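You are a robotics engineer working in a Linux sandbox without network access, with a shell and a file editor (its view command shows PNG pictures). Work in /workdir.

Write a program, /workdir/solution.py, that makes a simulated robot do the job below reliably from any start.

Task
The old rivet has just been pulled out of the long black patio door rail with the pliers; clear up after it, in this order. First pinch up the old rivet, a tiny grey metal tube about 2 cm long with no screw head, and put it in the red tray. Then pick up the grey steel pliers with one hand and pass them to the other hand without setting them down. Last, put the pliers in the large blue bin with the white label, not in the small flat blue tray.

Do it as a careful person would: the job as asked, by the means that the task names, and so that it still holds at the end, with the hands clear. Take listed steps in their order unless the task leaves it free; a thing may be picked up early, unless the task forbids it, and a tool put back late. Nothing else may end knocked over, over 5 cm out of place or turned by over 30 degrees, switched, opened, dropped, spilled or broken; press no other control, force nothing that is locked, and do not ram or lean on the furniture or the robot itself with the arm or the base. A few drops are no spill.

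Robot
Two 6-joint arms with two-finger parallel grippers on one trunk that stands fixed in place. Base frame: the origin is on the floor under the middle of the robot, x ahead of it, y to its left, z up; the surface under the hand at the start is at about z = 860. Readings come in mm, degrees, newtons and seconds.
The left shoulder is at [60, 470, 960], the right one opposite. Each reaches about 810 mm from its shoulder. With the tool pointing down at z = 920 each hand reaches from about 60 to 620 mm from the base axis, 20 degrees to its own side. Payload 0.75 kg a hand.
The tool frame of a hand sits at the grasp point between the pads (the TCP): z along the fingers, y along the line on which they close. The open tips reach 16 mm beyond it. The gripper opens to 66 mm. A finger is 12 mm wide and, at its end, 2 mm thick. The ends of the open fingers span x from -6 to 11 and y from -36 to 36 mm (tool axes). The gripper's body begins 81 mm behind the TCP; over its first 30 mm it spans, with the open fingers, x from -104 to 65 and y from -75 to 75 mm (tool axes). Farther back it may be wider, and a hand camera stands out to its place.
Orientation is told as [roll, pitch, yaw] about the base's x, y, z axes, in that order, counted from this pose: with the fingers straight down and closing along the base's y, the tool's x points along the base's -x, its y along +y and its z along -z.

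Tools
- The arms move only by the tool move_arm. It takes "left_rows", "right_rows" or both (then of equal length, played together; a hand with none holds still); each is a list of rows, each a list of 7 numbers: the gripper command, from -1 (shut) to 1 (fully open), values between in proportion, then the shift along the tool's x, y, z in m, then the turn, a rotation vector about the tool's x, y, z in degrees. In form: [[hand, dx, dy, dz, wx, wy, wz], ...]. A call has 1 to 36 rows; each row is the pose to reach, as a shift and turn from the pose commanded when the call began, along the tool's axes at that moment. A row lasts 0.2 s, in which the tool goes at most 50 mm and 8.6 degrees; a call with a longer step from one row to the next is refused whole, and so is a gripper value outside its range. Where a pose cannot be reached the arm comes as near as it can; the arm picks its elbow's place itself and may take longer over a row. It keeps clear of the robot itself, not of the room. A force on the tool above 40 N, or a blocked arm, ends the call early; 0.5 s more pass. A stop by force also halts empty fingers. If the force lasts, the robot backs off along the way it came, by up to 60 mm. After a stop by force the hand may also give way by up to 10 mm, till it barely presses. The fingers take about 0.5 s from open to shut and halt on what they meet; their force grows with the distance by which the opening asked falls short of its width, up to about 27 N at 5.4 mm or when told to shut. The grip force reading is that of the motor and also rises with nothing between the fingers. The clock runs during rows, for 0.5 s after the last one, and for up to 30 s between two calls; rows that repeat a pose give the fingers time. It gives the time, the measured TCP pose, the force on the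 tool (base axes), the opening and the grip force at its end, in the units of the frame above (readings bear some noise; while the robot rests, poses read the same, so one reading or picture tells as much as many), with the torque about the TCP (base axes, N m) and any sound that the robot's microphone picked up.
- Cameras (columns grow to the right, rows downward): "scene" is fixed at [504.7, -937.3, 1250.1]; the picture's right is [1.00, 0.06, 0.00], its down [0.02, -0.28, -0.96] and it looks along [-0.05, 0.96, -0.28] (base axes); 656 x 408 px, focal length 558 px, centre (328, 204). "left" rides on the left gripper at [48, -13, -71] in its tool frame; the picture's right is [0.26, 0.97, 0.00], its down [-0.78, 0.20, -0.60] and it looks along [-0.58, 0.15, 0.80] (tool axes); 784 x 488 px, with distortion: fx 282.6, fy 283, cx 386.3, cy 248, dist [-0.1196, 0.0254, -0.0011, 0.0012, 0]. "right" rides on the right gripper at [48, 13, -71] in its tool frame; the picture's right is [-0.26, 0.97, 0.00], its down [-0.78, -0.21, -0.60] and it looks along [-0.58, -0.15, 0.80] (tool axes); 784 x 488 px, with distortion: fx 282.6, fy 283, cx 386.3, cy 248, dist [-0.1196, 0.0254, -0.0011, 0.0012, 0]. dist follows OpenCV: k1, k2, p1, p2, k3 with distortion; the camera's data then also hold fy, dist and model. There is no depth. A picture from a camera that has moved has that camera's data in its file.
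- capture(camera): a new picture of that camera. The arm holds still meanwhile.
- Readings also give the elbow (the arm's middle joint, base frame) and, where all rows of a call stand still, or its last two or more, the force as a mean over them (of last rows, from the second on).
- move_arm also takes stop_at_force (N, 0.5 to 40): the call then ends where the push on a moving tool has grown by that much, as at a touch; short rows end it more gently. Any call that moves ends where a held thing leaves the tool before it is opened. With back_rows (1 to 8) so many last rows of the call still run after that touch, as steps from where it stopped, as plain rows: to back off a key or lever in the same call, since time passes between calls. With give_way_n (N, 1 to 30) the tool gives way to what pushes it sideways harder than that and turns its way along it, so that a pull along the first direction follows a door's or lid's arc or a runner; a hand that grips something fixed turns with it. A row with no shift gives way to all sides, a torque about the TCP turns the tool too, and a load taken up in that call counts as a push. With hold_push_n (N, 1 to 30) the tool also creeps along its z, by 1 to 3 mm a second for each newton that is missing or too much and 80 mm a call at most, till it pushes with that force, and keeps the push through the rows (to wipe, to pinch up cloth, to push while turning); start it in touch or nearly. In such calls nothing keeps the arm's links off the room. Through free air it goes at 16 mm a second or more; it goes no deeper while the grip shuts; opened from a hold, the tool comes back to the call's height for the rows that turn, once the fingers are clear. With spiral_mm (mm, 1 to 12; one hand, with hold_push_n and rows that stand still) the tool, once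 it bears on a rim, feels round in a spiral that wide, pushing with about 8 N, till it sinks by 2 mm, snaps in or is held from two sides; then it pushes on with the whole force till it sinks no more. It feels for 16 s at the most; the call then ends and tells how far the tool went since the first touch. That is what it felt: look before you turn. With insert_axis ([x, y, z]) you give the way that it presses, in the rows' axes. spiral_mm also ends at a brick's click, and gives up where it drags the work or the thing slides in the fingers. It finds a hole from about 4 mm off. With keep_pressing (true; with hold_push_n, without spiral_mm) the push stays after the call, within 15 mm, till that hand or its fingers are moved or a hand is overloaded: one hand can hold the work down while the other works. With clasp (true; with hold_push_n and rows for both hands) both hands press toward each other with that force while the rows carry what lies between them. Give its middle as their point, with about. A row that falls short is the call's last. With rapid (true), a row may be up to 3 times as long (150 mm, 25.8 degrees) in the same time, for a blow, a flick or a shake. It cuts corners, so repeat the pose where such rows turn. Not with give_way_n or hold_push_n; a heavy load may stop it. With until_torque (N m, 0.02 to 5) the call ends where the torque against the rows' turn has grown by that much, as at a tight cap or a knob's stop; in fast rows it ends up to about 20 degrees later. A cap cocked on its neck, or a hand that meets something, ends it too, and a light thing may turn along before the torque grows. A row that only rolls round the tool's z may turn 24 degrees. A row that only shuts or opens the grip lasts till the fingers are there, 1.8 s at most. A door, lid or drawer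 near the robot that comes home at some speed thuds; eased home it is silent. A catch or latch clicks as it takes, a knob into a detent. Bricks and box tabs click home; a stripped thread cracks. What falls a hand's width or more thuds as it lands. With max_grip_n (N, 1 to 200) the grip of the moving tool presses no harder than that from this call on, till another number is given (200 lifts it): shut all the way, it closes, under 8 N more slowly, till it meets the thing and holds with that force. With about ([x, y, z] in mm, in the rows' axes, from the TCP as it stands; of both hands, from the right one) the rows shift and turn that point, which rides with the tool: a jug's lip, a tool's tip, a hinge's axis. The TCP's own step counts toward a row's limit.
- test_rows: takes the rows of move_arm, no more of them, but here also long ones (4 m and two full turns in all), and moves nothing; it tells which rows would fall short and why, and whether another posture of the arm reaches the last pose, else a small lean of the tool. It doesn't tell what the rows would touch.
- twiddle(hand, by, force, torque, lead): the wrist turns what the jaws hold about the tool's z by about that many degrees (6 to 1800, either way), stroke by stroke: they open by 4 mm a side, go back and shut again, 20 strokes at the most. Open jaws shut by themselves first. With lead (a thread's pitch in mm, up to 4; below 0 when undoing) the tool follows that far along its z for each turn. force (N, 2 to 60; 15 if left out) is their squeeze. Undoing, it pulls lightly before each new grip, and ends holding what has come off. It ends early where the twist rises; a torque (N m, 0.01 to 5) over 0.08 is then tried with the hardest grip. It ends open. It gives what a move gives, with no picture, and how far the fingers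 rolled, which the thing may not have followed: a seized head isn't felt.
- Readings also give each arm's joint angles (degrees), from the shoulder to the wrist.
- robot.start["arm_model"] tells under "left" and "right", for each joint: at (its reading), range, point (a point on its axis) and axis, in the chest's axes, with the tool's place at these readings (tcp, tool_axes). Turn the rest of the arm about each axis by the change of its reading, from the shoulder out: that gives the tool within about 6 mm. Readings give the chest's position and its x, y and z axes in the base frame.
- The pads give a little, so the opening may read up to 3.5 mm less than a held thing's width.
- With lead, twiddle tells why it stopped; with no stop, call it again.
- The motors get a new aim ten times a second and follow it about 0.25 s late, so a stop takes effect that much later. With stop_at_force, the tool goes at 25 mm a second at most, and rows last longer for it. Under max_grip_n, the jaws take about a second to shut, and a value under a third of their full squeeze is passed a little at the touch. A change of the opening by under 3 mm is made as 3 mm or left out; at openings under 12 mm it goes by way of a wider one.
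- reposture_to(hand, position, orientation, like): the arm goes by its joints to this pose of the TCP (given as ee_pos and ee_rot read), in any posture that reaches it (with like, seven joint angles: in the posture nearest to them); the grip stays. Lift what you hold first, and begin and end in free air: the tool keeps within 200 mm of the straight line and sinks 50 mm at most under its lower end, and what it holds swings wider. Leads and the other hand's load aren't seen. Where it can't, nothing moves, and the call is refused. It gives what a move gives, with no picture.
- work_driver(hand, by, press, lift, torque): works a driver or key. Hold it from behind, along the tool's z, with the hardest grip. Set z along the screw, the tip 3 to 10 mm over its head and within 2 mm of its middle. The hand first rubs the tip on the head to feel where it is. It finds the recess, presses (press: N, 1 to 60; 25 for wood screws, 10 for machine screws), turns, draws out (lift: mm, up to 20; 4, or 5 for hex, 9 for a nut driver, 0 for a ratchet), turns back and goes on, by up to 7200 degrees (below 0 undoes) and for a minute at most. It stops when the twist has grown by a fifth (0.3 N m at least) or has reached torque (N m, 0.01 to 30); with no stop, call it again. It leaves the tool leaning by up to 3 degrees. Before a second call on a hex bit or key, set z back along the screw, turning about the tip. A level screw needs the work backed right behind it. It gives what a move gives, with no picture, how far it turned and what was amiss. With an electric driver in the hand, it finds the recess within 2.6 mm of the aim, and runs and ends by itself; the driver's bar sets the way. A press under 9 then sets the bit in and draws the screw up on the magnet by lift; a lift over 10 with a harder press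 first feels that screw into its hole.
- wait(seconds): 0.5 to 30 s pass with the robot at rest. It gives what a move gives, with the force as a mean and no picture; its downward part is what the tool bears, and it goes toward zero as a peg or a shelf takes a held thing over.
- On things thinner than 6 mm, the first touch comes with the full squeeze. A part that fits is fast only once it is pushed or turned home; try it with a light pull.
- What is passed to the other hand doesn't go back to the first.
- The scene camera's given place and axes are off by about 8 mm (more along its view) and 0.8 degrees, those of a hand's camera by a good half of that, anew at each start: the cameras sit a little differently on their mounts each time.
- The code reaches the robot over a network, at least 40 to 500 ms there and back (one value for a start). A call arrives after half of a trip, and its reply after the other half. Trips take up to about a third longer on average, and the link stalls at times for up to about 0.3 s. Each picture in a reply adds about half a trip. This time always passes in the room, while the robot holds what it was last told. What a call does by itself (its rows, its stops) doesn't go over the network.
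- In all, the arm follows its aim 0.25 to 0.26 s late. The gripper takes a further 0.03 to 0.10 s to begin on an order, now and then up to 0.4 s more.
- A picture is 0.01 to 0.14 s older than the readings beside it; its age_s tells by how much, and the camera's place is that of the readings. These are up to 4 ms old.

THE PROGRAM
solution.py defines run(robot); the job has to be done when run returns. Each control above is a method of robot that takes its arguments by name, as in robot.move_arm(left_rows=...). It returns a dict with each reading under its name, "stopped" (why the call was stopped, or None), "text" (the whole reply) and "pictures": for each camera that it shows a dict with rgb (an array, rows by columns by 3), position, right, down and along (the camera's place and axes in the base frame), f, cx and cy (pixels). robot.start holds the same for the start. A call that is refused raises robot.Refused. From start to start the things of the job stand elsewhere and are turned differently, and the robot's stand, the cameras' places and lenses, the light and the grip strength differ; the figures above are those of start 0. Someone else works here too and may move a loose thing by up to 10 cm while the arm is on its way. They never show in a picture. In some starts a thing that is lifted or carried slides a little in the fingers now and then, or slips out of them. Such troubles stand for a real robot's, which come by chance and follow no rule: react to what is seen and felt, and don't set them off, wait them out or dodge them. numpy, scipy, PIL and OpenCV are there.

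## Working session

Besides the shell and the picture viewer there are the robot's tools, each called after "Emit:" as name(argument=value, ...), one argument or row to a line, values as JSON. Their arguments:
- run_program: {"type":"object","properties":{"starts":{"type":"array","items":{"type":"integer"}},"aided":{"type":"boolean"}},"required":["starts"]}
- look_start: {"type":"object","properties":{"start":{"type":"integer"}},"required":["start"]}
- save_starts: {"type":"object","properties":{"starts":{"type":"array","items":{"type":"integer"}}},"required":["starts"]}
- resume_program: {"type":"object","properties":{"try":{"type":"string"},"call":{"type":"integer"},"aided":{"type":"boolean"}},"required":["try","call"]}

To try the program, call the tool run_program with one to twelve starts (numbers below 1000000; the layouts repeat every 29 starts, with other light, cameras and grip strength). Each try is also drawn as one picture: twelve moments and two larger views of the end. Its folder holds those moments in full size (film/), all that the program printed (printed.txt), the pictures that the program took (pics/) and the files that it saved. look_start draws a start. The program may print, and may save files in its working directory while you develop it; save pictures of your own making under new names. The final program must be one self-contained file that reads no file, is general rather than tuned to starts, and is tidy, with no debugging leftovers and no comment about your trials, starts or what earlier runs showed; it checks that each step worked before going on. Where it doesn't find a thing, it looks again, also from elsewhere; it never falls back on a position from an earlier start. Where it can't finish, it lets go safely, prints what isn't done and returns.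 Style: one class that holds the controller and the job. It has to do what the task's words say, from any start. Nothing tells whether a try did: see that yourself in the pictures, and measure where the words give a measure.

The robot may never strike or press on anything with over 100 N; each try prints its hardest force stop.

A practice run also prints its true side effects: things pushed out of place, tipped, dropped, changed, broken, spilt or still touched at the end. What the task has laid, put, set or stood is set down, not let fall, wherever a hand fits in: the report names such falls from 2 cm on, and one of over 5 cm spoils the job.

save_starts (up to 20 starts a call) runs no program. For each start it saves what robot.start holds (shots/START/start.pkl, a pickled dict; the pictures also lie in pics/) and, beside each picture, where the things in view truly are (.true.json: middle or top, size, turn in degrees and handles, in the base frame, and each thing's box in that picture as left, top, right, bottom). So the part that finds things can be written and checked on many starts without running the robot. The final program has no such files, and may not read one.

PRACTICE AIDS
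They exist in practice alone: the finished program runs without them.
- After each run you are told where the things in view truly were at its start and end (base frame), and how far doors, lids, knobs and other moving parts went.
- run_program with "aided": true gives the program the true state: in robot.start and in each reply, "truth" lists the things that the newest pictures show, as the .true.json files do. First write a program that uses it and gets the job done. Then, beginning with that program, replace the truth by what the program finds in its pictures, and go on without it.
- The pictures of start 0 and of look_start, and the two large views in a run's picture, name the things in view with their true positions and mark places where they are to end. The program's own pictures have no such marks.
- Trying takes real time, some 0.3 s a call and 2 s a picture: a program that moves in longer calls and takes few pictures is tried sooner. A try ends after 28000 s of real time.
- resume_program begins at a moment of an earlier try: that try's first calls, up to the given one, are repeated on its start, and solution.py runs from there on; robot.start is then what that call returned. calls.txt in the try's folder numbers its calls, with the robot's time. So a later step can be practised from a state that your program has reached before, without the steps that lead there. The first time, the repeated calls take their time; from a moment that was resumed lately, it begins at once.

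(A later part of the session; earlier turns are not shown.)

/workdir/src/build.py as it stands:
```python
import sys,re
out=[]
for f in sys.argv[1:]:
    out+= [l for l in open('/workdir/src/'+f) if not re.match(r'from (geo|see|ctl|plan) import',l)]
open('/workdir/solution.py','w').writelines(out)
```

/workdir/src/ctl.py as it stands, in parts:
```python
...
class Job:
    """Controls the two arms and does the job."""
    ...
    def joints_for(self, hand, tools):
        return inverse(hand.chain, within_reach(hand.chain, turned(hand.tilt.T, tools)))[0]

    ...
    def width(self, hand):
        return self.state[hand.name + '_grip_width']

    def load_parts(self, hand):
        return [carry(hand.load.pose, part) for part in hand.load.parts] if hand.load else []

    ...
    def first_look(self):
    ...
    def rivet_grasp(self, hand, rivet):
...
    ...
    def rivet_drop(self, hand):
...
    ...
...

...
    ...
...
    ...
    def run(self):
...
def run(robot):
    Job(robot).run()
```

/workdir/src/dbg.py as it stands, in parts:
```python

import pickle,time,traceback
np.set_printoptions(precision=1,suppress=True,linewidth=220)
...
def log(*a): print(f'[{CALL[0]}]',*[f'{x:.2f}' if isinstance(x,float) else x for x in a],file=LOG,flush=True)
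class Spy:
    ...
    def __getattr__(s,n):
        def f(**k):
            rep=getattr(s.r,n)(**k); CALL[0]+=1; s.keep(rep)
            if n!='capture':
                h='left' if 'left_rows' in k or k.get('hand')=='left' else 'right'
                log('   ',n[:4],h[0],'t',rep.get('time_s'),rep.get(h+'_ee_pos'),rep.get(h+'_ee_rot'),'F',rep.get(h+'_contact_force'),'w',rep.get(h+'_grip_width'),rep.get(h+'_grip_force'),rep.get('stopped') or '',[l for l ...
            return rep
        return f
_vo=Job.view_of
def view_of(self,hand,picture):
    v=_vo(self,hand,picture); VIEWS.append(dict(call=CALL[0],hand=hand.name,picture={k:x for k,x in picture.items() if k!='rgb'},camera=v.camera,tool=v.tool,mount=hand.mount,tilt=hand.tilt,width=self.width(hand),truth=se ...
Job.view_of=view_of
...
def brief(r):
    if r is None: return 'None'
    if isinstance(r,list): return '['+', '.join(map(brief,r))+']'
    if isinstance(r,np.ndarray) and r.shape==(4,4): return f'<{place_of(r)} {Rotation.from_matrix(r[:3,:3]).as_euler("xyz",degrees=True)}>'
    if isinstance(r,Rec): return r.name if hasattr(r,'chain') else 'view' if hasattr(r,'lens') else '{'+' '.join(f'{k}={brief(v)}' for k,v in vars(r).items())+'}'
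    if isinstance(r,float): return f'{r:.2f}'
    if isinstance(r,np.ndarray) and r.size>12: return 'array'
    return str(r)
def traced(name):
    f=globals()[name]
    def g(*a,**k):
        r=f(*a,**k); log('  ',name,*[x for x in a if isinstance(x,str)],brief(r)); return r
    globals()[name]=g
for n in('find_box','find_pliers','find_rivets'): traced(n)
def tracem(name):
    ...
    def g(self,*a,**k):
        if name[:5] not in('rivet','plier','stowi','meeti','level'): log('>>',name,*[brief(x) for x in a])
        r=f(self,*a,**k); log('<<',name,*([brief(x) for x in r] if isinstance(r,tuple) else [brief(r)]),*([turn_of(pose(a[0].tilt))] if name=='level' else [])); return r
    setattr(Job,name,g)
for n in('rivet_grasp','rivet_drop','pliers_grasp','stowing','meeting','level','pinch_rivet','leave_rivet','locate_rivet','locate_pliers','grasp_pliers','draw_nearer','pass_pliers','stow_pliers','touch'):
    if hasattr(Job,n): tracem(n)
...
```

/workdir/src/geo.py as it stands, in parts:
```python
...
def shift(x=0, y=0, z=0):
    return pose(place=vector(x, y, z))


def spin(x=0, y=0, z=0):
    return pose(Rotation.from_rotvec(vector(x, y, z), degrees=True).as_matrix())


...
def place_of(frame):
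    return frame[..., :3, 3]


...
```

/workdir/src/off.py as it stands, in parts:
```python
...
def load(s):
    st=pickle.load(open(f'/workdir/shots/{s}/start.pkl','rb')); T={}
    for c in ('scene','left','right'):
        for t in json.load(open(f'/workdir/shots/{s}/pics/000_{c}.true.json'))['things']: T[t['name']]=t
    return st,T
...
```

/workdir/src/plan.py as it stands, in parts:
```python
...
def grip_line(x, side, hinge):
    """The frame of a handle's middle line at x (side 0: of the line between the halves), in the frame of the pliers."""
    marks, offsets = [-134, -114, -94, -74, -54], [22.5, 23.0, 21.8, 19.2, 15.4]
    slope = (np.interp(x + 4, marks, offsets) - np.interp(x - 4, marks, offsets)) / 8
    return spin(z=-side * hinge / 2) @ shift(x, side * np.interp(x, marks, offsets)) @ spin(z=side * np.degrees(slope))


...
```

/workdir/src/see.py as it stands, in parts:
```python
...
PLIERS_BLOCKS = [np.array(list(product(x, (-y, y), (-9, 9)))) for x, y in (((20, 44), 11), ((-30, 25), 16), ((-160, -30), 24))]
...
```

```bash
        """Bring the fingertips down at a pose until they rest on what lies there, pressing lightly."""
        step = pose(place=3.5 * unit(goal[:3, 2] - UP))
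        if not self.slide(hand, goal @ shift(z=-2), 0.35, free=False):
            return False
        for _ in range(7):
            before = self.tip(hand)[2]
            if not self.send(hand, [step @ hand.aim] * 2):
                return False
            if before - self.tip(hand)[2] < 1.0 and self.state[hand.name + '_contact_force'][2] > 7:
                break
        press = 5 + 16 * abs(goal[2, 1])
        return self.send(hand, [shift(z=-press) @ forward(hand.chain, self.joints(hand) + hand.sag)] * 2)

    def grip(self, hand, opening, **options):
        hand.opening = float(np.clip(opening, 0, FULL_OPENING))
        for _ in range(3):
            if self.send(hand, [hand.aim] * 4, **options):
                break

    def seize(self, hand, widths, held, parts=()):
        """Shut the fingers on a thing at a pose in the tool's frame. They open again unless it has the right width."""
        opening = hand.opening
        self.grip(hand, 0)
        if widths[0] < self.width(hand) < widths[1]:
            hand.load = Rec(pose=held, parts=parts)
        else:
            self.grip(hand, opening)
        return hand.load is not None

    def holds(self, hand):
        """Whether the fingers still have their load."""
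        if self.width(hand) < EMPTY_WIDTH:
            hand.load = None
        return hand.load is not None

    def let_go(self, hand, by=14):
        hand.load = None
        self.grip(hand, self.width(hand) + by, max_grip_n=200)

    # Looking

    def view_of(self, hand, picture):
        if hand.mount_fit < 0.85 and self.width(hand) > FULL_OPENING - 1:
            mount, fit = calibrate_mount(picture, hand.nominal, self.width(hand))
            if fit > hand.mount_fit:
                hand.mount, hand.mount_fit = mount, fit
        tool = turned(hand.tilt, camera_of(picture) @ inv(hand.nominal))
        return make_view(picture, tool, hand.mount, self.width(hand), self.load_parts(hand))

    def look(self, hand):
        return self.view_of(hand, self.robot.capture(camera=hand.name)['pictures'][hand.name])

    def level(self, hand, view, frame):
        """Learn the hand's true tilt from a thing that lies flat; returns that thing's corrected frame."""
        turn = spin(*np.degrees(np.cross(frame[:3, 2], UP)))[:3, :3]
        hand.tilt = turn @ hand.tilt
        correction = turned(turn, view.tool) @ inv(view.tool)
        view.tool, view.camera = correction @ view.tool, correction @ view.camera
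        return correction @ frame

    def see_boxes(self, hand, view):
        """Update the places of the tray and the bin; returns the kinds that the view shows."""
        view.boxes = []
        for kind in sorted(BOXES, key=lambda kind: -getattr(view, kind).sum()):
            box = find_box(view, kind, WORK_AREA, 400, (4, 0.7 if view.boxes else 2.5))
            if box and tilt_of(box.pose) < 9:
                self.boxes[kind] = box.pose if view.boxes else self.level(hand, view, box.pose)
                view.boxes.append(kind)
        return view.boxes

    def see_clutter(self, view):
        (low, low_seen), (high, high_seen) = (flatten(view, view.clutter, WORK_AREA @ shift(z=z), MAP_HALF, MAP_STEP) for z in (10, 35))
        solid = cv2.morphologyEx(((low > 0.5) & (high > 0.5)).astype(np.uint8), cv2.MORPH_OPEN, np.ones((3, 3))) > 0
        self.clutter = np.where(low_seen & high_seen, solid, self.clutter)

    def gaze(self, hand, target, distance=250, aside=0):
        """Look at a place on the bench from above, past the fingertips. A hand that holds the pliers leaves it to the other."""
        hand = self.other(hand) if self.load_parts(hand) else hand
        eye, way = place_of(hand.mount), place_of(target) - hand.chain.shoulder
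        trial = grid(yaw=np.degrees(np.arctan2(way[1], way[0])) + aside + np.array([-30, 0, 30]), pitch=range(-50, 21, 5))
        tools = (shift(target[0, 3], target[1, 3], BENCH_Z) @ spin(z=trial.yaw) @ spin(y=trial.pitch) @ DOWN
                 @ shift(*-(eye + distance * unit(TIP + [20, 0, 0] - eye))))
        cost = lack(self.room(hand, tools), 20, 10) + ((trial.pitch - 5) / 20) ** 2 + ((trial.yaw - trial.yaw.mean()) / 30) ** 2
        cost += lack(tools[:, 2, 3], BENCH_Z + TRAVEL_HEIGHT + 15, 5)
        self.set_out(hand, tools[cost.argmin()])
        view = self.look(hand)
        self.see_boxes(hand, view)
        self.see_clutter(view)
        return view

    def outlooks(self, hand, hint, distance=250):
        """Views from ever more places: of the place where a thing is expected, then of the whole work area."""
        if hint is not None:
            for aside in (0, 70):
                yield self.gaze(hand, hint, distance, aside * hand.side), hint
        for aside, (x, y) in product((0, -45), SURVEY_SPOTS):
            hand, spot = self.left if y > 0 else self.right, shift(x, y, BENCH_Z)
            yield self.gaze(hand, spot, distance, aside * hand.side), spot

    def nearer_hand(self, frame):
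        return self.left if frame is not None and frame[1, 3] > 0 else self.right

    def locate_box(self, hand, kind):
        for view, _ in self.outlooks(hand, self.boxes.get(kind), 290):
            if kind in view.boxes:
                return view
        raise LookupError(f'the {kind} was not found')

    def inside(self, kind, frame, margin=0):
        return kind in self.boxes and (np.abs(place_of(inv(self.boxes[kind]) @ frame)[:2]) < BOXES[kind][:2] / 2 - margin).all()

    def holder_of(self, frame):
        return next((kind for kind in BOXES if self.inside(kind, frame)), None)

    def first_look(self):
        for hand in (self.left, self.right):
            view = self.view_of(hand, self.robot.start['pictures'][hand.name])
            self.see_boxes(hand, view)
            self.see_clutter(view)
            pliers = find_pliers(view, [WORK_AREA @ shift(z=4)], 350, hinges=(9,))
            if pliers:
                self.pliers_at = pliers.pose @ shift(PLIERS_MIDDLE)

    # Choosing poses

    def crowding(self, points, within=None):
        """A cost for sets of points that come near the tray, the bin or other things on the bench."""
        cost = sum(lack(box_gap(box, BOXES[kind], points, kind == within).min(-1), 11, 2.5) for kind, box in self.boxes.items())
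        free = cv2.distanceTransform((~self.clutter).astype(np.uint8), cv2.DIST_L2, 3) * MAP_STEP
        side = sample(free, (points - place_of(WORK_AREA))[..., :2] / MAP_STEP + len(free) // 2)
        return cost + (0 if within else lack(np.maximum(side, points[..., 2] - BENCH_Z - 50).min(-1), 20, 8))

    def choose(self, hand, tools, cost, opening, within=None):
        """The index and the cost of the best of some tool poses for a hand."""
        room = self.room(hand, tools)
        cost = cost + lack(room, 12, 10) + lack(room, 0, 0.7)
        short = np.argsort(cost)[:1500]
        points = hand_points(opening)
        placed = carry(tools[short], points)
        cost = cost[short] + self.crowding(placed, within) + lack(placed[:, points[:, 2] < -70, 2].min(1), BENCH_Z + 35, 5)
        return short[cost.argmin()], cost.min()

    def rivet_grasp(self, hand, rivet):
        """The tool's pose for pinching the rivet, in the frame of the ground under it."""
        trial = grid(yaw=[turn + skew for turn in (0, 180) for skew in (-24, -12, 0, 12, 24)], pitch=range(-40, 41, 5), roll=range(-32, 33, 4))
        grasps = on_ground(leaning(trial.yaw, trial.pitch, trial.roll), RIVET_OPENING)
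        twist = self.joints_for(hand, rivet @ grasps)[:, 5]
        cost = (trial.roll / 12) ** 2 + (trial.pitch / 25) ** 2 + (np.sin(np.radians(trial.yaw)) / 0.2) ** 2 + (twist / 200) ** 2
        best, cost = self.choose(hand, rivet @ grasps, cost, RIVET_OPENING, self.holder_of(rivet))
        return Rec(tool=grasps[best], cost=cost)

    def rivet_drop(self, hand):
        """The tool's pose for leaving the rivet on the tray's floor."""
        tray = self.boxes['tray']
        way = place_of(tray) - hand.chain.shoulder
        trial = grid(back=(0, 15, 30), yaw=(-30, 0, 30), pitch=range(-45, 1, 3), lift=(0, 6, 12))
        tools = (pose(place=place_of(tray)) @ spin(z=np.degrees(np.arctan2(way[1], way[0])))
                 @ shift(-trial.back, 0, BOX_WALL + 2 + trial.lift) @ on_ground(leaning(trial.yaw, trial.pitch, 0), 6))
        cost = (trial.back / 20) ** 2 + (trial.yaw / 40) ** 2 + (trial.pitch / 30) ** 2 + (trial.lift / 7) ** 2
        best, cost = self.choose(hand, tools, cost, 16, 'tray')
        return Rec(tool=tools[best], cost=cost)

    def pliers_grasp(self, hand, pliers, wanted):
        """The best grasp of the lying pliers; those not of the wanted kind only serve to draw them nearer."""
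        options = []
        for kind, (xs, sides, rolls, opening) in PLIERS_GRASPS.items():
            trial = grid(x=xs, side=sides, yaw=(0, 180), pitch=range(-40, 41, 5), roll=range(-rolls, rolls + 1, 4))
            lines = grip_line(trial.x, trial.side, pliers.hinge)
            grasps = shift(z=-PLIERS_THICKNESS / 2) @ on_ground(leaning(trial.yaw, trial.pitch, trial.roll), opening)
            tools = pliers.pose @ lines @ grasps
            cost = ((trial.roll / (0.4 * rolls)) ** 2 + (trial.pitch / 25) ** 2 + ((trial.x - xs[0]) / 25) ** 2 + trial.yaw / 300
                    + (self.joints_for(hand, tools)[:, 5] / 250) ** 2 + 6 * (kind != wanted))
            if kind == wanted == 'balance':
                stowing = np.array([self.stowing(hand, held[None]).cost for held in inv(lines @ grasps)[trial.roll == 0]])
                cost += np.repeat(stowing - stowing.min(), len(cost) // len(stowing)) / 10
            best, cost = self.choose(hand, tools, cost, opening, self.holder_of(pliers.pose @ shift(PLIERS_BALANCE)))
            options.append(Rec(final=kind == wanted, x=trial.x[best], side=trial.side[best], tool=grasps[best], opening=opening, cost=cost))
        return min(options, key=lambda option: option.cost)

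    def stowing(self, hand, holds):
        """The best of the given holds of the pliers, and the tool's pose for laying them on the bin's floor."""
        trial = grid(hold=range(len(holds)), way=range(4), slope=(-5, 0, 5, 10), roll=range(-15, 16, 5), lift=(0, 4, 8, 12, 16, 20, 25, 30, 36))
        hold = trial.hold.astype(int)
        lying = diagonals()[trial.way.astype(int)] @ shift(PLIERS_BALANCE) @ spin(y=-trial.slope) @ spin(x=trial.roll) @ shift(-PLIERS_BALANCE)
        tools = lying @ inv(holds)[hold]
        lowest = np.minimum(carry(lying, pliers_points())[..., 2].min(1), carry(tools, fingertips(44))[..., 2].min(1))
        raised = shift(z=BOX_WALL + 1 + trial.lift - lowest)
        tools = self.boxes['bin'] @ raised @ tools
        fall = (raised @ lying @ shift(PLIERS_BALANCE))[:, 2, 3] - BOX_WALL - PLIERS_THICKNESS / 2
        cost = ((fall / 7) ** 2 + lack(-fall, -38, 1) + ((180 - tilt_of(tools)) / 30) ** 2 + (trial.slope / 12) ** 2
                + (self.joints_for(hand, tools)[:, 5] / 150) ** 2)
        best, cost = self.choose(hand, tools, cost, 44, 'bin')
        return Rec(held=holds[hold[best]], tool=tools[best], fall=fall[best], cost=cost)

    def taking(self, hand):
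        return self.stowing(hand, body_holds(180, -np.arange(0, 37, 4.0)))

    def meeting(self, giver, taken):
        """The giver's pose for the pass: the pliers stand upright between the hands."""
        taker = self.other(giver)
        side = taker.side
        trial = grid(x=(420, 470), y=(-90, -30, 30), z=(230, 270), yaw=range(-30, 31, 15), tip=range(-20, 31, 10), turn=range(-40, 41, 20))
        frames = (shift(trial.x, side * trial.y, BENCH_Z + trial.z) @ spin(z=trial.yaw) @ spin(x=side * trial.tip) @ spin(y=trial.turn)
                  @ pose(np.column_stack([UP, [side, 0, 0], [0, side, 0]])) @ shift(-PLIERS_BALANCE))
        giving, taking = frames @ FLIP @ inv(giver.load.pose), frames @ inv(taken)
        cost = (trial.yaw / 40) ** 2 + (trial.turn / 30) ** 2 + ((trial.tip - 10) / 20) ** 2 + trial.z / 100 + ((trial.y + 30) / 100) ** 2
        for hand, tools in ((giver, giving), (taker, taking), (taker, taking @ shift(z=-110))):
            joints = self.joints_for(hand, tools)
            lowest = carry(tools, np.vstack([hand_points(FULL_OPENING), [0, 0, -hand.chain.hand]]))[..., 2].min(1)
            cost += lack(self.room(hand, tools), 30, 8) + lack(joints[:, 4], 30, 8) + (joints[:, 3] / 150) ** 2 + (joints[:, 5] / 200) ** 2
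            cost += lack(lowest, BENCH_Z + 120, 10)
        return giving[cost.argmin()]

    # Carrying and setting down

    def bring(self, hand, kind, plan, heights):
        """Lower the load into a box in stages, looking at the box from each. False if the load was lost."""
        for attempt in range(4):
            self.set_out(hand, shift(z=heights[0]) @ plan().tool)
            for height in heights[:-1] + heights[-1:] * 4:
                before = self.boxes[kind]
                if height < heights[0] and self.holds(hand):
                    self.settle(hand, shift(z=height) @ plan().tool, 5)
                if not self.holds(hand):
                    return False
                seen = kind in self.see_boxes(hand, self.look(hand))
                if height == heights[-1] and apart(self.boxes[kind], before) < 8:
                    break
            if seen or attempt > 1:
                goal = plan().tool
                if self.settle(hand, shift(z=heights[-1] - 12) @ goal) and self.slide(hand, goal, 0.35):
                    return self.holds(hand)
            if not self.holds(hand):
                return False
            self.locate_box(hand, kind)
        raise LookupError(f'the {kind} could not be reached')

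    def put_down(self, hand):
        """Lay what a hand holds on a free place of the bench; returns that place."""
        trial = grid(x=range(440, 641, 40), y=range(-320, 321, 40), yaw=range(0, 360, 30))
        spots = shift(trial.x, trial.y, BENCH_Z + PLIERS_THICKNESS / 2) @ spin(z=trial.yaw)
        lying = spots @ shift(-PLIERS_MIDDLE if hand.load.parts else 0)
        tools = lying @ inv(hand.load.pose)
        cost = self.crowding(carry(spots @ shift(-PLIERS_MIDDLE), pliers_points(12))) + apart(spots, self.tool(hand)) / 200
        best, _ = self.choose(hand, tools, cost + (self.joints_for(hand, tools)[:, 5] / 150) ** 2, 44)
        self.set_out(hand, shift(z=TRAVEL_HEIGHT) @ tools[best])
        self.touch(hand, shift(z=8) @ tools[best])
        self.let_go(hand)
        return spots[best]

    # The rivet

    def rivet_near(self, view, spot, radius):
        """The ground under the likeliest rivet that a view shows near a spot, or None. Screws in the flat blue tray don't count."""
        ground = levelled(spot, BENCH_Z + (BOX_WALL if self.holder_of(spot) else 0))
        for rivet in find_rivets(view, ground, radius):
            beside = project(view, carry(rivet.pose, vector(0, [-8, 8], 0)))[0]
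            if sample(view.bin, beside).mean() < 0.5 or self.inside('bin', rivet.pose):
                return rivet.pose @ shift(z=-RIVET_SIZE[1] / 2)
        return None

    def locate_rivet(self, hand, carried):
        """Where the rivet lies. Once it has been carried, the tray is searched first."""
        for view, spot in self.outlooks(hand, self.rivet_at):
            if carried and 'tray' in view.boxes and speck_in_tray(view, self.boxes['tray']):
                return self.boxes['tray']
            rivet = self.rivet_near(view, spot, 190)
            if rivet is not None:
                return rivet
        raise LookupError('the rivet was not found')

    def pinch_rivet(self, hand, rivet):
        """Go down on the rivet, looking again on the way. True if it ends up between the fingers."""
        grasp = self.rivet_grasp(hand, rivet)
        self.set_out(hand, rivet @ grasp.tool @ shift(z=-TRAVEL_HEIGHT), RIVET_OPENING)
        for height, tolerance in ((55, 35), (18, 10)):
            self.settle(hand, rivet @ grasp.tool @ shift(z=-height))
            seen = self.rivet_near(self.look(hand), rivet, 45)
            if seen is None or apart(seen, rivet) > tolerance:
                return False
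            seen = seen if seen[:3, 0] @ rivet[:3, 0] > 0 else seen @ spin(z=180)
            if abs(turn_of(inv(rivet) @ seen)[2]) > 25:
                return False
            self.rivet_at = rivet = seen
        return self.touch(hand, rivet @ grasp.tool) and self.seize(hand, RIVET_WIDTHS, inv(grasp.tool))

    def clear_rivet(self, carried=False):
        hand = self.nearer_hand(self.rivet_at)
        for _ in range(10):
            self.rivet_at = rivet = self.locate_rivet(hand, carried)
            if self.inside('tray', rivet):
                return
            for kind in BOXES:
                if kind not in self.boxes:
                    self.locate_box(hand, kind)
            hand = min((self.right, self.left), key=lambda hand: self.rivet_grasp(hand, rivet).cost + self.rivet_drop(hand).cost)
            if self.pinch_rivet(hand, rivet):
                carried = True
                if self.bring(hand, 'tray', lambda: self.rivet_drop(hand), (130, 60)):
                    self.let_go(hand, 12)
                self.rivet_at = pose(place=self.tip(hand))
        raise LookupError('the rivet could not be put in the tray')

    # The pliers

    def pliers_near(self, view, spot):
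        """The pliers as a view shows them: on the bin's floor, on the bench, or propped up on something."""
        if 'bin' in view.boxes:
            floor = self.boxes['bin'] @ shift(-PLIERS_MIDDLE, 0, BOX_WALL + PLIERS_THICKNESS / 2)
            pliers = find_pliers(peer_into(view, self.boxes['bin'], BOXES['bin']), [floor], 40, doubt=(3, 2))
            if pliers:
                return pliers
        flat = levelled(spot, BENCH_Z + PLIERS_THICKNESS / 2) @ shift(-PLIERS_MIDDLE)
        pliers = find_pliers(view, [flat], 200, doubt=(4, 1.5 if view.boxes else 2.5))
        if not self.fumbled or (pliers and pliers.fit > 0.8):
            return pliers
        propped = find_pliers(view, [shift(z=z) @ flat for z in (12, 30)], 200, doubt=(15, 15))
        return max(filter(None, (pliers, propped)), key=lambda found: found.fit, default=None)

    def locate_pliers(self, hand):
        for view, spot in self.outlooks(hand, self.pliers_at):
            pliers = self.pliers_near(view, spot)
            if pliers:
                self.pliers_at = pliers.pose @ shift(PLIERS_MIDDLE)
                return pliers
        raise LookupError('the pliers were not found')

    def grasp_pliers(self, hand, pliers, grasp):
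        """Go down on the pliers, looking again on the way. True if they end up between the fingers."""
        def goal(back=0):
            return pliers.pose @ grip_line(grasp.x, grasp.side, pliers.hinge) @ grasp.tool @ shift(z=-back)

        self.set_out(hand, goal(TRAVEL_HEIGHT + 20))
        for back, opening, tolerance, doubt in ((75, FULL_OPENING, 35, (4, 2)), (24, grasp.opening, 10, (1.5, 0.7))):
            hand.opening = opening
            self.settle(hand, goal(back))
            pliers = find_pliers(self.look(hand), [pliers.pose], tolerance, 15, (pliers.hinge,), doubt)
            if pliers is None:
                return False
            self.pliers_at = pliers.pose @ shift(PLIERS_MIDDLE)
        return self.touch(hand, goal()) and self.seize(hand, HANDLE_WIDTHS if grasp.side else BODY_WIDTHS, inv(goal()) @ pliers.pose, PLIERS_BLOCKS)

    def draw_nearer(self, hand):
        """Slide the gripped pliers over free bench toward the hand's shoulder, and let go."""
        pliers = self.tool(hand) @ hand.load.pose
        way = hand.chain.shoulder - place_of(pliers)
        trial = grid(length=range(30, 111, 20), angle=np.arctan2(way[1], way[0]) + np.radians(range(-75, 76, 15)))
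        moves = vector(trial.length * np.cos(trial.angle), trial.length * np.sin(trial.angle), 0)
        swept = np.concatenate([carry(pliers, pliers_points(10)) + part * moves[:, None] for part in (0.5, 1)], 1)
        beyond = norm((place_of(pliers @ shift(-75)) + moves - hand.chain.shoulder)[:, :2], axis=1) - 650
        tools = pose(place=moves + [0, 0, 4]) @ self.tool(hand)
        cost = self.crowding(swept) + self.crowding(carry(tools, hand_points(50))) + (np.maximum(beyond, 0) / 25) ** 2 + trial.length / 100
        self.slide(hand, tools[cost.argmin()], 0.35)
        self.slide(hand, shift(z=-4) @ tools[cost.argmin()], 0.35, free=False)
        self.let_go(hand)
        self.pliers_at = pose(place=moves[cost.argmin()]) @ self.pliers_at

    def pass_pliers(self, giver, grasp):
        """Hand the pliers over. The giver opens only once the other hand has them."""
        taker = self.other(giver)
        taken = self.taking(taker).held
        self.travel(giver, self.meeting(giver, taken))

        def goal(back=0):
            return pliers.pose @ spin(z=grasp.side * pliers.hinge / 2) @ inv(taken) @ shift(z=-back)

        for attempt in range(3):
            if not self.holds(giver):
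                return False
            pinch = self.tool(giver) @ shift(*TIP)
            guesses = [pinch @ spin(y=droop) @ TIP_TO_TOOL @ giver.load.pose @ FLIP for droop in (0, -12, 12, -24, 24)]
            pliers, seen = Rec(pose=guesses[0], hinge=5.0), False
            (self.slide if attempt else self.travel)(taker, goal(120))
            for back, radius, doubt in ((70 + 15 * attempt, 40, (8, 10)), (30, 14, (4, 4))):
                self.settle(taker, goal(back))
                found = find_pliers(self.look(taker), [pliers.pose] if seen else guesses, radius, 15, (0, 11, 22), doubt)
                pliers, seen = found or pliers, seen or found is not None
            if (seen or attempt > 1) and self.holds(giver) and self.settle(taker, goal()) and self.seize(taker, BODY_WIDTHS, taken, PLIERS_BLOCKS):
                self.let_go(giver, 16)
                self.slide(giver, self.tool(giver) @ shift(z=-100))
                self.receiver = taker
                return self.holds(taker)
            self.slide(taker, self.tool(taker) @ shift(z=-60))
        return False

    def stow_pliers(self, hand):
        """Lay the pliers along the bin's diagonal. False if they were lost on the way."""
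        along = np.interp(self.width(hand), *BODY_TAPER) - place_of(inv(hand.load.pose) @ shift(*TIP) @ shift(z=-TAKE_DEPTH))[0]
        hand.load.pose = hand.load.pose @ shift(-along)
        if not self.bring(hand, 'bin', lambda: self.stowing(hand, hand.load.pose[None]), (150, 110, 80)):
            return False
        self.grip(hand, 0, max_grip_n=3)
        self.let_go(hand)
        self.slide(hand, shift(z=TRAVEL_HEIGHT) @ self.tool(hand))
        self.pliers_at = self.boxes['bin']
        return True

    def next_grasp(self, pliers):
        """The hand that is to pick the pliers up, its grasp, and whether a pass has to follow."""
        if self.receiver:
            grasp = self.pliers_grasp(self.receiver, pliers, 'balance')
            if grasp.cost < 40:
                return self.receiver, grasp, False
        options = [(hand, self.pliers_grasp(hand, pliers, 'handle'), True) for hand in (self.right, self.left)]
        return min(options, key=lambda option: option[1].cost + self.taking(self.other(option[0])).cost)

    def clear_pliers(self):
        self.locate_box(self.other(self.nearer_hand(self.pliers_at)), 'bin')
        for _ in range(12):
            pliers = self.locate_pliers(self.nearer_hand(self.pliers_at))
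            if self.receiver and all(self.inside('bin', pliers.pose @ shift(x)) for x in (20, -135)):
                return
            hand, grasp, passing = self.next_grasp(pliers)
            if not self.grasp_pliers(hand, pliers, grasp):
                continue
            if not grasp.final:
                self.draw_nearer(hand)
                continue
            self.rise(hand)
            if passing and self.holds(hand) and self.pass_pliers(hand, grasp):
                hand, passing = self.receiver, False
            if passing and self.holds(hand):
                self.pliers_at = self.put_down(hand)
            elif not (self.holds(hand) and self.stow_pliers(hand)):
                self.pliers_at, self.fumbled = pose(place=self.tip(hand)), True
        raise LookupError('the pliers could not be put in the bin')

    def run(self):
        try:
            self.first_look()
            self.clear_rivet()
            self.left_to_do.pop(0)
            self.clear_pliers()
            self.left_to_do.clear()
        except (LookupError, self.robot.Refused) as trouble:
            print(f'Not done: {", ".join(self.left_to_do[-1:] if self.receiver else self.left_to_do)} ({trouble}).')
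        for hand in (self.left, self.right):
            if self.holds(hand):
                self.put_down(hand)
            self.park(hand)


def run(robot):
    Job(robot).run()
EOF
sed -i 's/^EMPTY_WIDTH = 1.2/EMPTY_WIDTH = 1.2\n# The opening that fingers across both halves read, and the place along the pliers that goes with it.\nBODY_TAPER = ((23, 26, 31, 34, 39), (-21, -26, -34, -39, -55))/' plan.py
cat fake.py; cat pl_off.py | head -30
```

```text
# offline smoke test: perfect arm, pictures stay those of the start
import sys,pickle,runpy,os,numpy as np
os.makedirs('/tmp/fk',exist_ok=True); os.chdir('/tmp/fk')
M=runpy.run_path('/workdir/solution.py'); st=pickle.load(open(f'/workdir/shots/{sys.argv[1]}/start.pkl','rb'))
class R:
    start=st; Refused=RuntimeError
j=M['Job'](M['Spy'](R())); j.first_look(); b=M['brief']
print({k:b(v) for k,v in j.boxes.items()},b(j.rivet_at),b(j.pliers_at))
if j.rivet_at is not None:
    for h in(j.left,j.right): j.rivet_grasp(h,j.rivet_at); j.rivet_drop(h)
pl=M['Rec'](pose=j.pliers_at@M['shift'](58),hinge=11); g=j.pliers_grasp(j.right,pl,'handle')
inv=np.linalg.inv; given=inv(M['grip_line'](g.x,g.side,11)@g.tool)
t=j.stowing(inv(M['shift'](-36,0,-8)@M['leaning'](180,-np.arange(0,37,4.),0))).held; f=j.meeting(given,t)
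print(j.joints_for(j.right,f@M['FLIP']@inv(given)),j.joints_for(j.left,f@inv(t)))
print(open('log.txt').read())
from off import *
from plan import *
P=pliers_points(0); size=BOXES['bin']
d0=dict(centre=[0,0,0],yaw=0,size=[1,1,1])
for s in range(29):
    st,T=load(s); Lc,Rc=chain_of(st,'left'),chain_of(st,'right')
    B={k:shift(*T[n]['centre'][:2],860)@spin(z=T[n]['yaw']) for k,n in(('tray','red scrap tray'),('bin','blue roller bin'))}
    # placing
    t0=time.time()
    g=grid(way=range(4),pitch=range(-36,1,3),slope=(0,5,10),roll=range(-20,21,5),lift=(0,4,8,12,16,20,25,30))
    pl=B['bin']@diagonals()[g.way.astype(int)]@shift(-36)@spin(y=-g.slope)@spin(x=g.roll)@shift(36)
    tool=pl@shift(-36,0,-5)@leaning(180,g.pitch,0)
    H=hand_points(44); low=np.minimum(carry(pl,P)[...,2].min(1),carry(tool,H[:8])[...,2].min(1)); up=shift(z=863-low+g.lift); pl=up@pl; tool=up@tool
    room=inverse(Lc,tool)[1]; ok=np.where(room>0)[0]
    gap=box_gap(B['bin'],size,carry(tool[ok],H),True).min(1); fall=place_of(pl[ok]@shift(-42))[:,2]-866.5
    c=lack(gap,9,2)+(fall/8)**2+(g.pitch[ok]/25)**2+lack(room[ok],12,10)
    out=f'{s:2d} '
    if len(ok): i=c.argmin(); k=ok[i]; out+=f'bin way{g.way[k]:.0f} pitch{g.pitch[k]:4.0f} slope{g.slope[k]:3.0f} roll{g.roll[k]:4.0f} fall{fall[i]:3.0f} gap{gap[i]:3.0f} room{room[k]:3.0f}'
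    else: out+='bin none'
    # pliers
    F=tpl(T); g=grid(x=(-72,-80,-90,-100),side=(-1,1),yaw=(0,180),pitch=range(-40,41,5),roll=range(-36,37,4))
    tool=F@handle_line(g.x,g.side,11)@shift(z=-4+np.abs(np.sin(np.radians(g.roll)))*13)@leaning(g.yaw,g.pitch,g.roll)
    room=np.minimum(inverse(Rc,tool)[1],inverse(Rc,tool@shift(z=-60))[1]); ok=np.where(room>0)[0]
    X=carry(tool[ok],hand_points(24)); gap=np.minimum(*[box_gap(B[k],BOXES[k],X).min(1) for k in B]); body=X[:,hand_points(24)[:,2]<-70,2].min(1)-860
    c=lack(gap,12,3)+(g.roll[ok]/14)**2+(g.pitch[ok]/25)**2+((g.x[ok]+76)/18)**2+lack(room[ok],12,10)+lack(body,62,20)
    if len(ok):
        i=c.argmin(); k=ok[i]; d=T.get('orange-latched battery',d0); Db=shift(*d['centre'][:2],860)@spin(z=d['yaw'])
        out+=f' | pl x{g.x[k]:4.0f} side{g.side[k]:3.0f} yaw{g.yaw[k]:4.0f} pitch{g.pitch[k]:4.0f} roll{g.roll[k]:4.0f} gap{gap[i]:3.0f} body{body[i]:3.0f} room{room[k]:3.0f} batt{box_gap(Db,np.array(d["size"]),X[i]).min():4.0f}'
    else: out+=' | pl none'
    rv=T.get('old hollow rivet')
```

```bash
cd /workdir/src; python3 - <<'EOF'
s=open('dbg.py').read()
s=s.replace("import pickle,time,traceback","import pickle,time,traceback,warnings\nwarnings.filterwarnings('ignore',message='Gimbal')")
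s=s.replace("'w',rep.get(h+'_grip_width'),rep.get(h+'_grip_force'),","'w',rep.get('left_grip_width'),rep.get('right_grip_width'),'g',rep.get(h+'_grip_force'),")
s=s.replace("            return rep\n","                if rep.get('stopped'): log('STOP',rep['stopped'],'|',' '.join(l for l in rep['text'].split('\\n') if not l.startswith(('left_','right_','chest','time'))))\n            return rep\n")
s=s.replace("width=self.width(hand),truth","width=self.width(hand),held=self.load_parts(hand),truth")
s=s.replace("for n in('find_box','find_pliers','find_rivets'): traced(n)","for n in('find_box','find_pliers','find_rivets','speck_in_tray'): traced(n)")
s=s.replace("if name[:5] not in('rivet','plier','stowi','meeti','level'): log('>>',name,*[brief(x) for x in a])","if name[:5] not in('rivet','plier','stowi','meeti','level','touch','seize','next_','takin'): log('>>',name,*[brief(x) for x in a if not callable(x)])")
s=s.replace("log('<<',name,*(","log('<<',name,*([self.width(a[0])] if name in('seize','stowing') else []),*(")
s=s.replace("'pinch_rivet','leave_rivet','locate_rivet'","'pinch_rivet','bring','seize','put_down','locate_box','locate_rivet'")
s=s[:s.index('def run(robot)')]+"""def run(robot):
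    j=Job(Spy(robot))
    try: j.run()
    finally: log('mounts',j.left.mount_fit,place_of(j.left.mount),j.right.mount_fit,place_of(j.right.mount),'t',j.state['time_s'])
"""
open('dbg.py','w').write(s)
EOF
cat > fake.py <<'EOF'
# offline smoke test: perfect arm, pictures stay those of the start
import sys,pickle,runpy,os,time,numpy as np
os.makedirs('/tmp/fk',exist_ok=True); os.chdir('/tmp/fk')
M=runpy.run_path('/workdir/solution.py'); st=pickle.load(open(f'/workdir/shots/{sys.argv[1]}/start.pkl','rb')); globals().update({k:v for k,v in M.items() if k[0]!='_'})
class R:
    start=st; Refused=RuntimeError
j=Job(Spy(R())); j.first_look()
rv=shift(370,-20,860)
for h in(j.left,j.right): j.rivet_grasp(h,rv); j.rivet_drop(h)
pl=Rec(pose=j.pliers_at@shift(58),hinge=11); t=time.time(); h,g,_=j.next_grasp(pl); print(time.time()-t)
h.load=Rec(pose=inv(grip_line(g.x,g.side,11)@g.tool),parts=PLIERS_BLOCKS)
t=j.taking(j.left).held; f=j.meeting(h,t); print(j.joints_for(j.right,f))
print(open('log.txt').read())
j.receiver=j.left; t=time.time(); print([brief(x) for x in j.next_grasp(Rec(pose=shift(420,60,864)@spin(z=80),hinge=3))],time.time()-t)
EOF
python3 build.py geo.py see.py plan.py ctl.py dbg.py; python3 fake.py 0 | cut -c1-220
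```

```text
0.749424934387207
[  34.2   20.   101.5  107.1   62.7 -111.6]
[0]    find_box bin {pose=<[502.7 -18.  850.9] [ -0.1  -2.2 149.4]> hinge=0.00 shown=0.65 fit=0.98 score=0.54}
[0] << level <[510.8 -23.4 860.3] [ -0.   -0.  149.4]> [-1.2 -1.9  0. ]
[0]    find_box tray {pose=<[ 419.6 -251.1  864.7] [ 0.1  0.9 91.8]> hinge=0.00 shown=0.81 fit=0.88 score=0.82}
[0]    find_pliers None
[0]    find_box tray {pose=<[ 447.1 -231.8  861.7] [ 0.2  1.2 95.7]> hinge=0.00 shown=1.00 fit=0.98 score=0.94}
[0] << level <[ 447.7 -225.4  862. ] [ 0.   0.  95.7]> [ 1.2 -0.1  0. ]
[0]    find_box bin None
[0]    find_pliers {pose=<[ 581.7 -304.2  869.8] [   0.6    0.9 -169.4]> hinge=11.15 shown=1.00 fit=0.97 score=0.46}
[0] << rivet_grasp {tool=<[-1.6  0.  17.8] [180.  15. 180.]> cost=0.46}
[0] << rivet_drop {tool=<[ 428.4 -190.7  884. ] [180.   45.  119.1]> cost=1055.10}
[0] << rivet_grasp {tool=<[-1.6  0.  17.8] [180.  15. 180.]> cost=0.47}
[0] << rivet_drop {tool=<[ 450.  -224.   883.4] [-180.     0.  -147.7]> cost=0.00}
[0] << pliers_grasp {final=True x=-76.00 side=1.00 tool=<[ 5.5  0.  12.5] [180. -10. 180.]> opening=24.00 cost=0.57}
[0] << pliers_grasp {final=True x=-100.00 side=-1.00 tool=<[11.  -8.7 13.8] [148. -40. 180.]> opening=24.00 cost=86137.22}
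[0] << stowing 65.90 {held=<[30.1 -0.  -7.2] [180.  28.   0.]> tool=<[506.9  11.7 899.2] [-180.    23.    96.4]> fall=23.03 cost=15.77}
[0] << stowing 65.90 {held=<[33.4 -0.   3.1] [180.   8.  -0.]> tool=<[480.3 -36.7 883.7] [ 175.     8.  -158.3]> fall=8.68 cost=1.66}
[0] << stowing 65.90 {held=<[30.1 -0.  -7.2] [180.  28.   0.]> tool=<[506.9  11.7 899.2] [-180.    23.    96.4]> fall=23.03 cost=15.77}
[0] << meeting <[ 394.7  -37.8 1061.8] [  88.8   76.4 -178.8]>

['left', '{final=False x=-76.00 side=1.00 tool=<[ 6.7  4.5 15.6] [-164.  -15. -180.]> opening=24.00 cost=8.50}', 'False'] 2.3138234615325928
```

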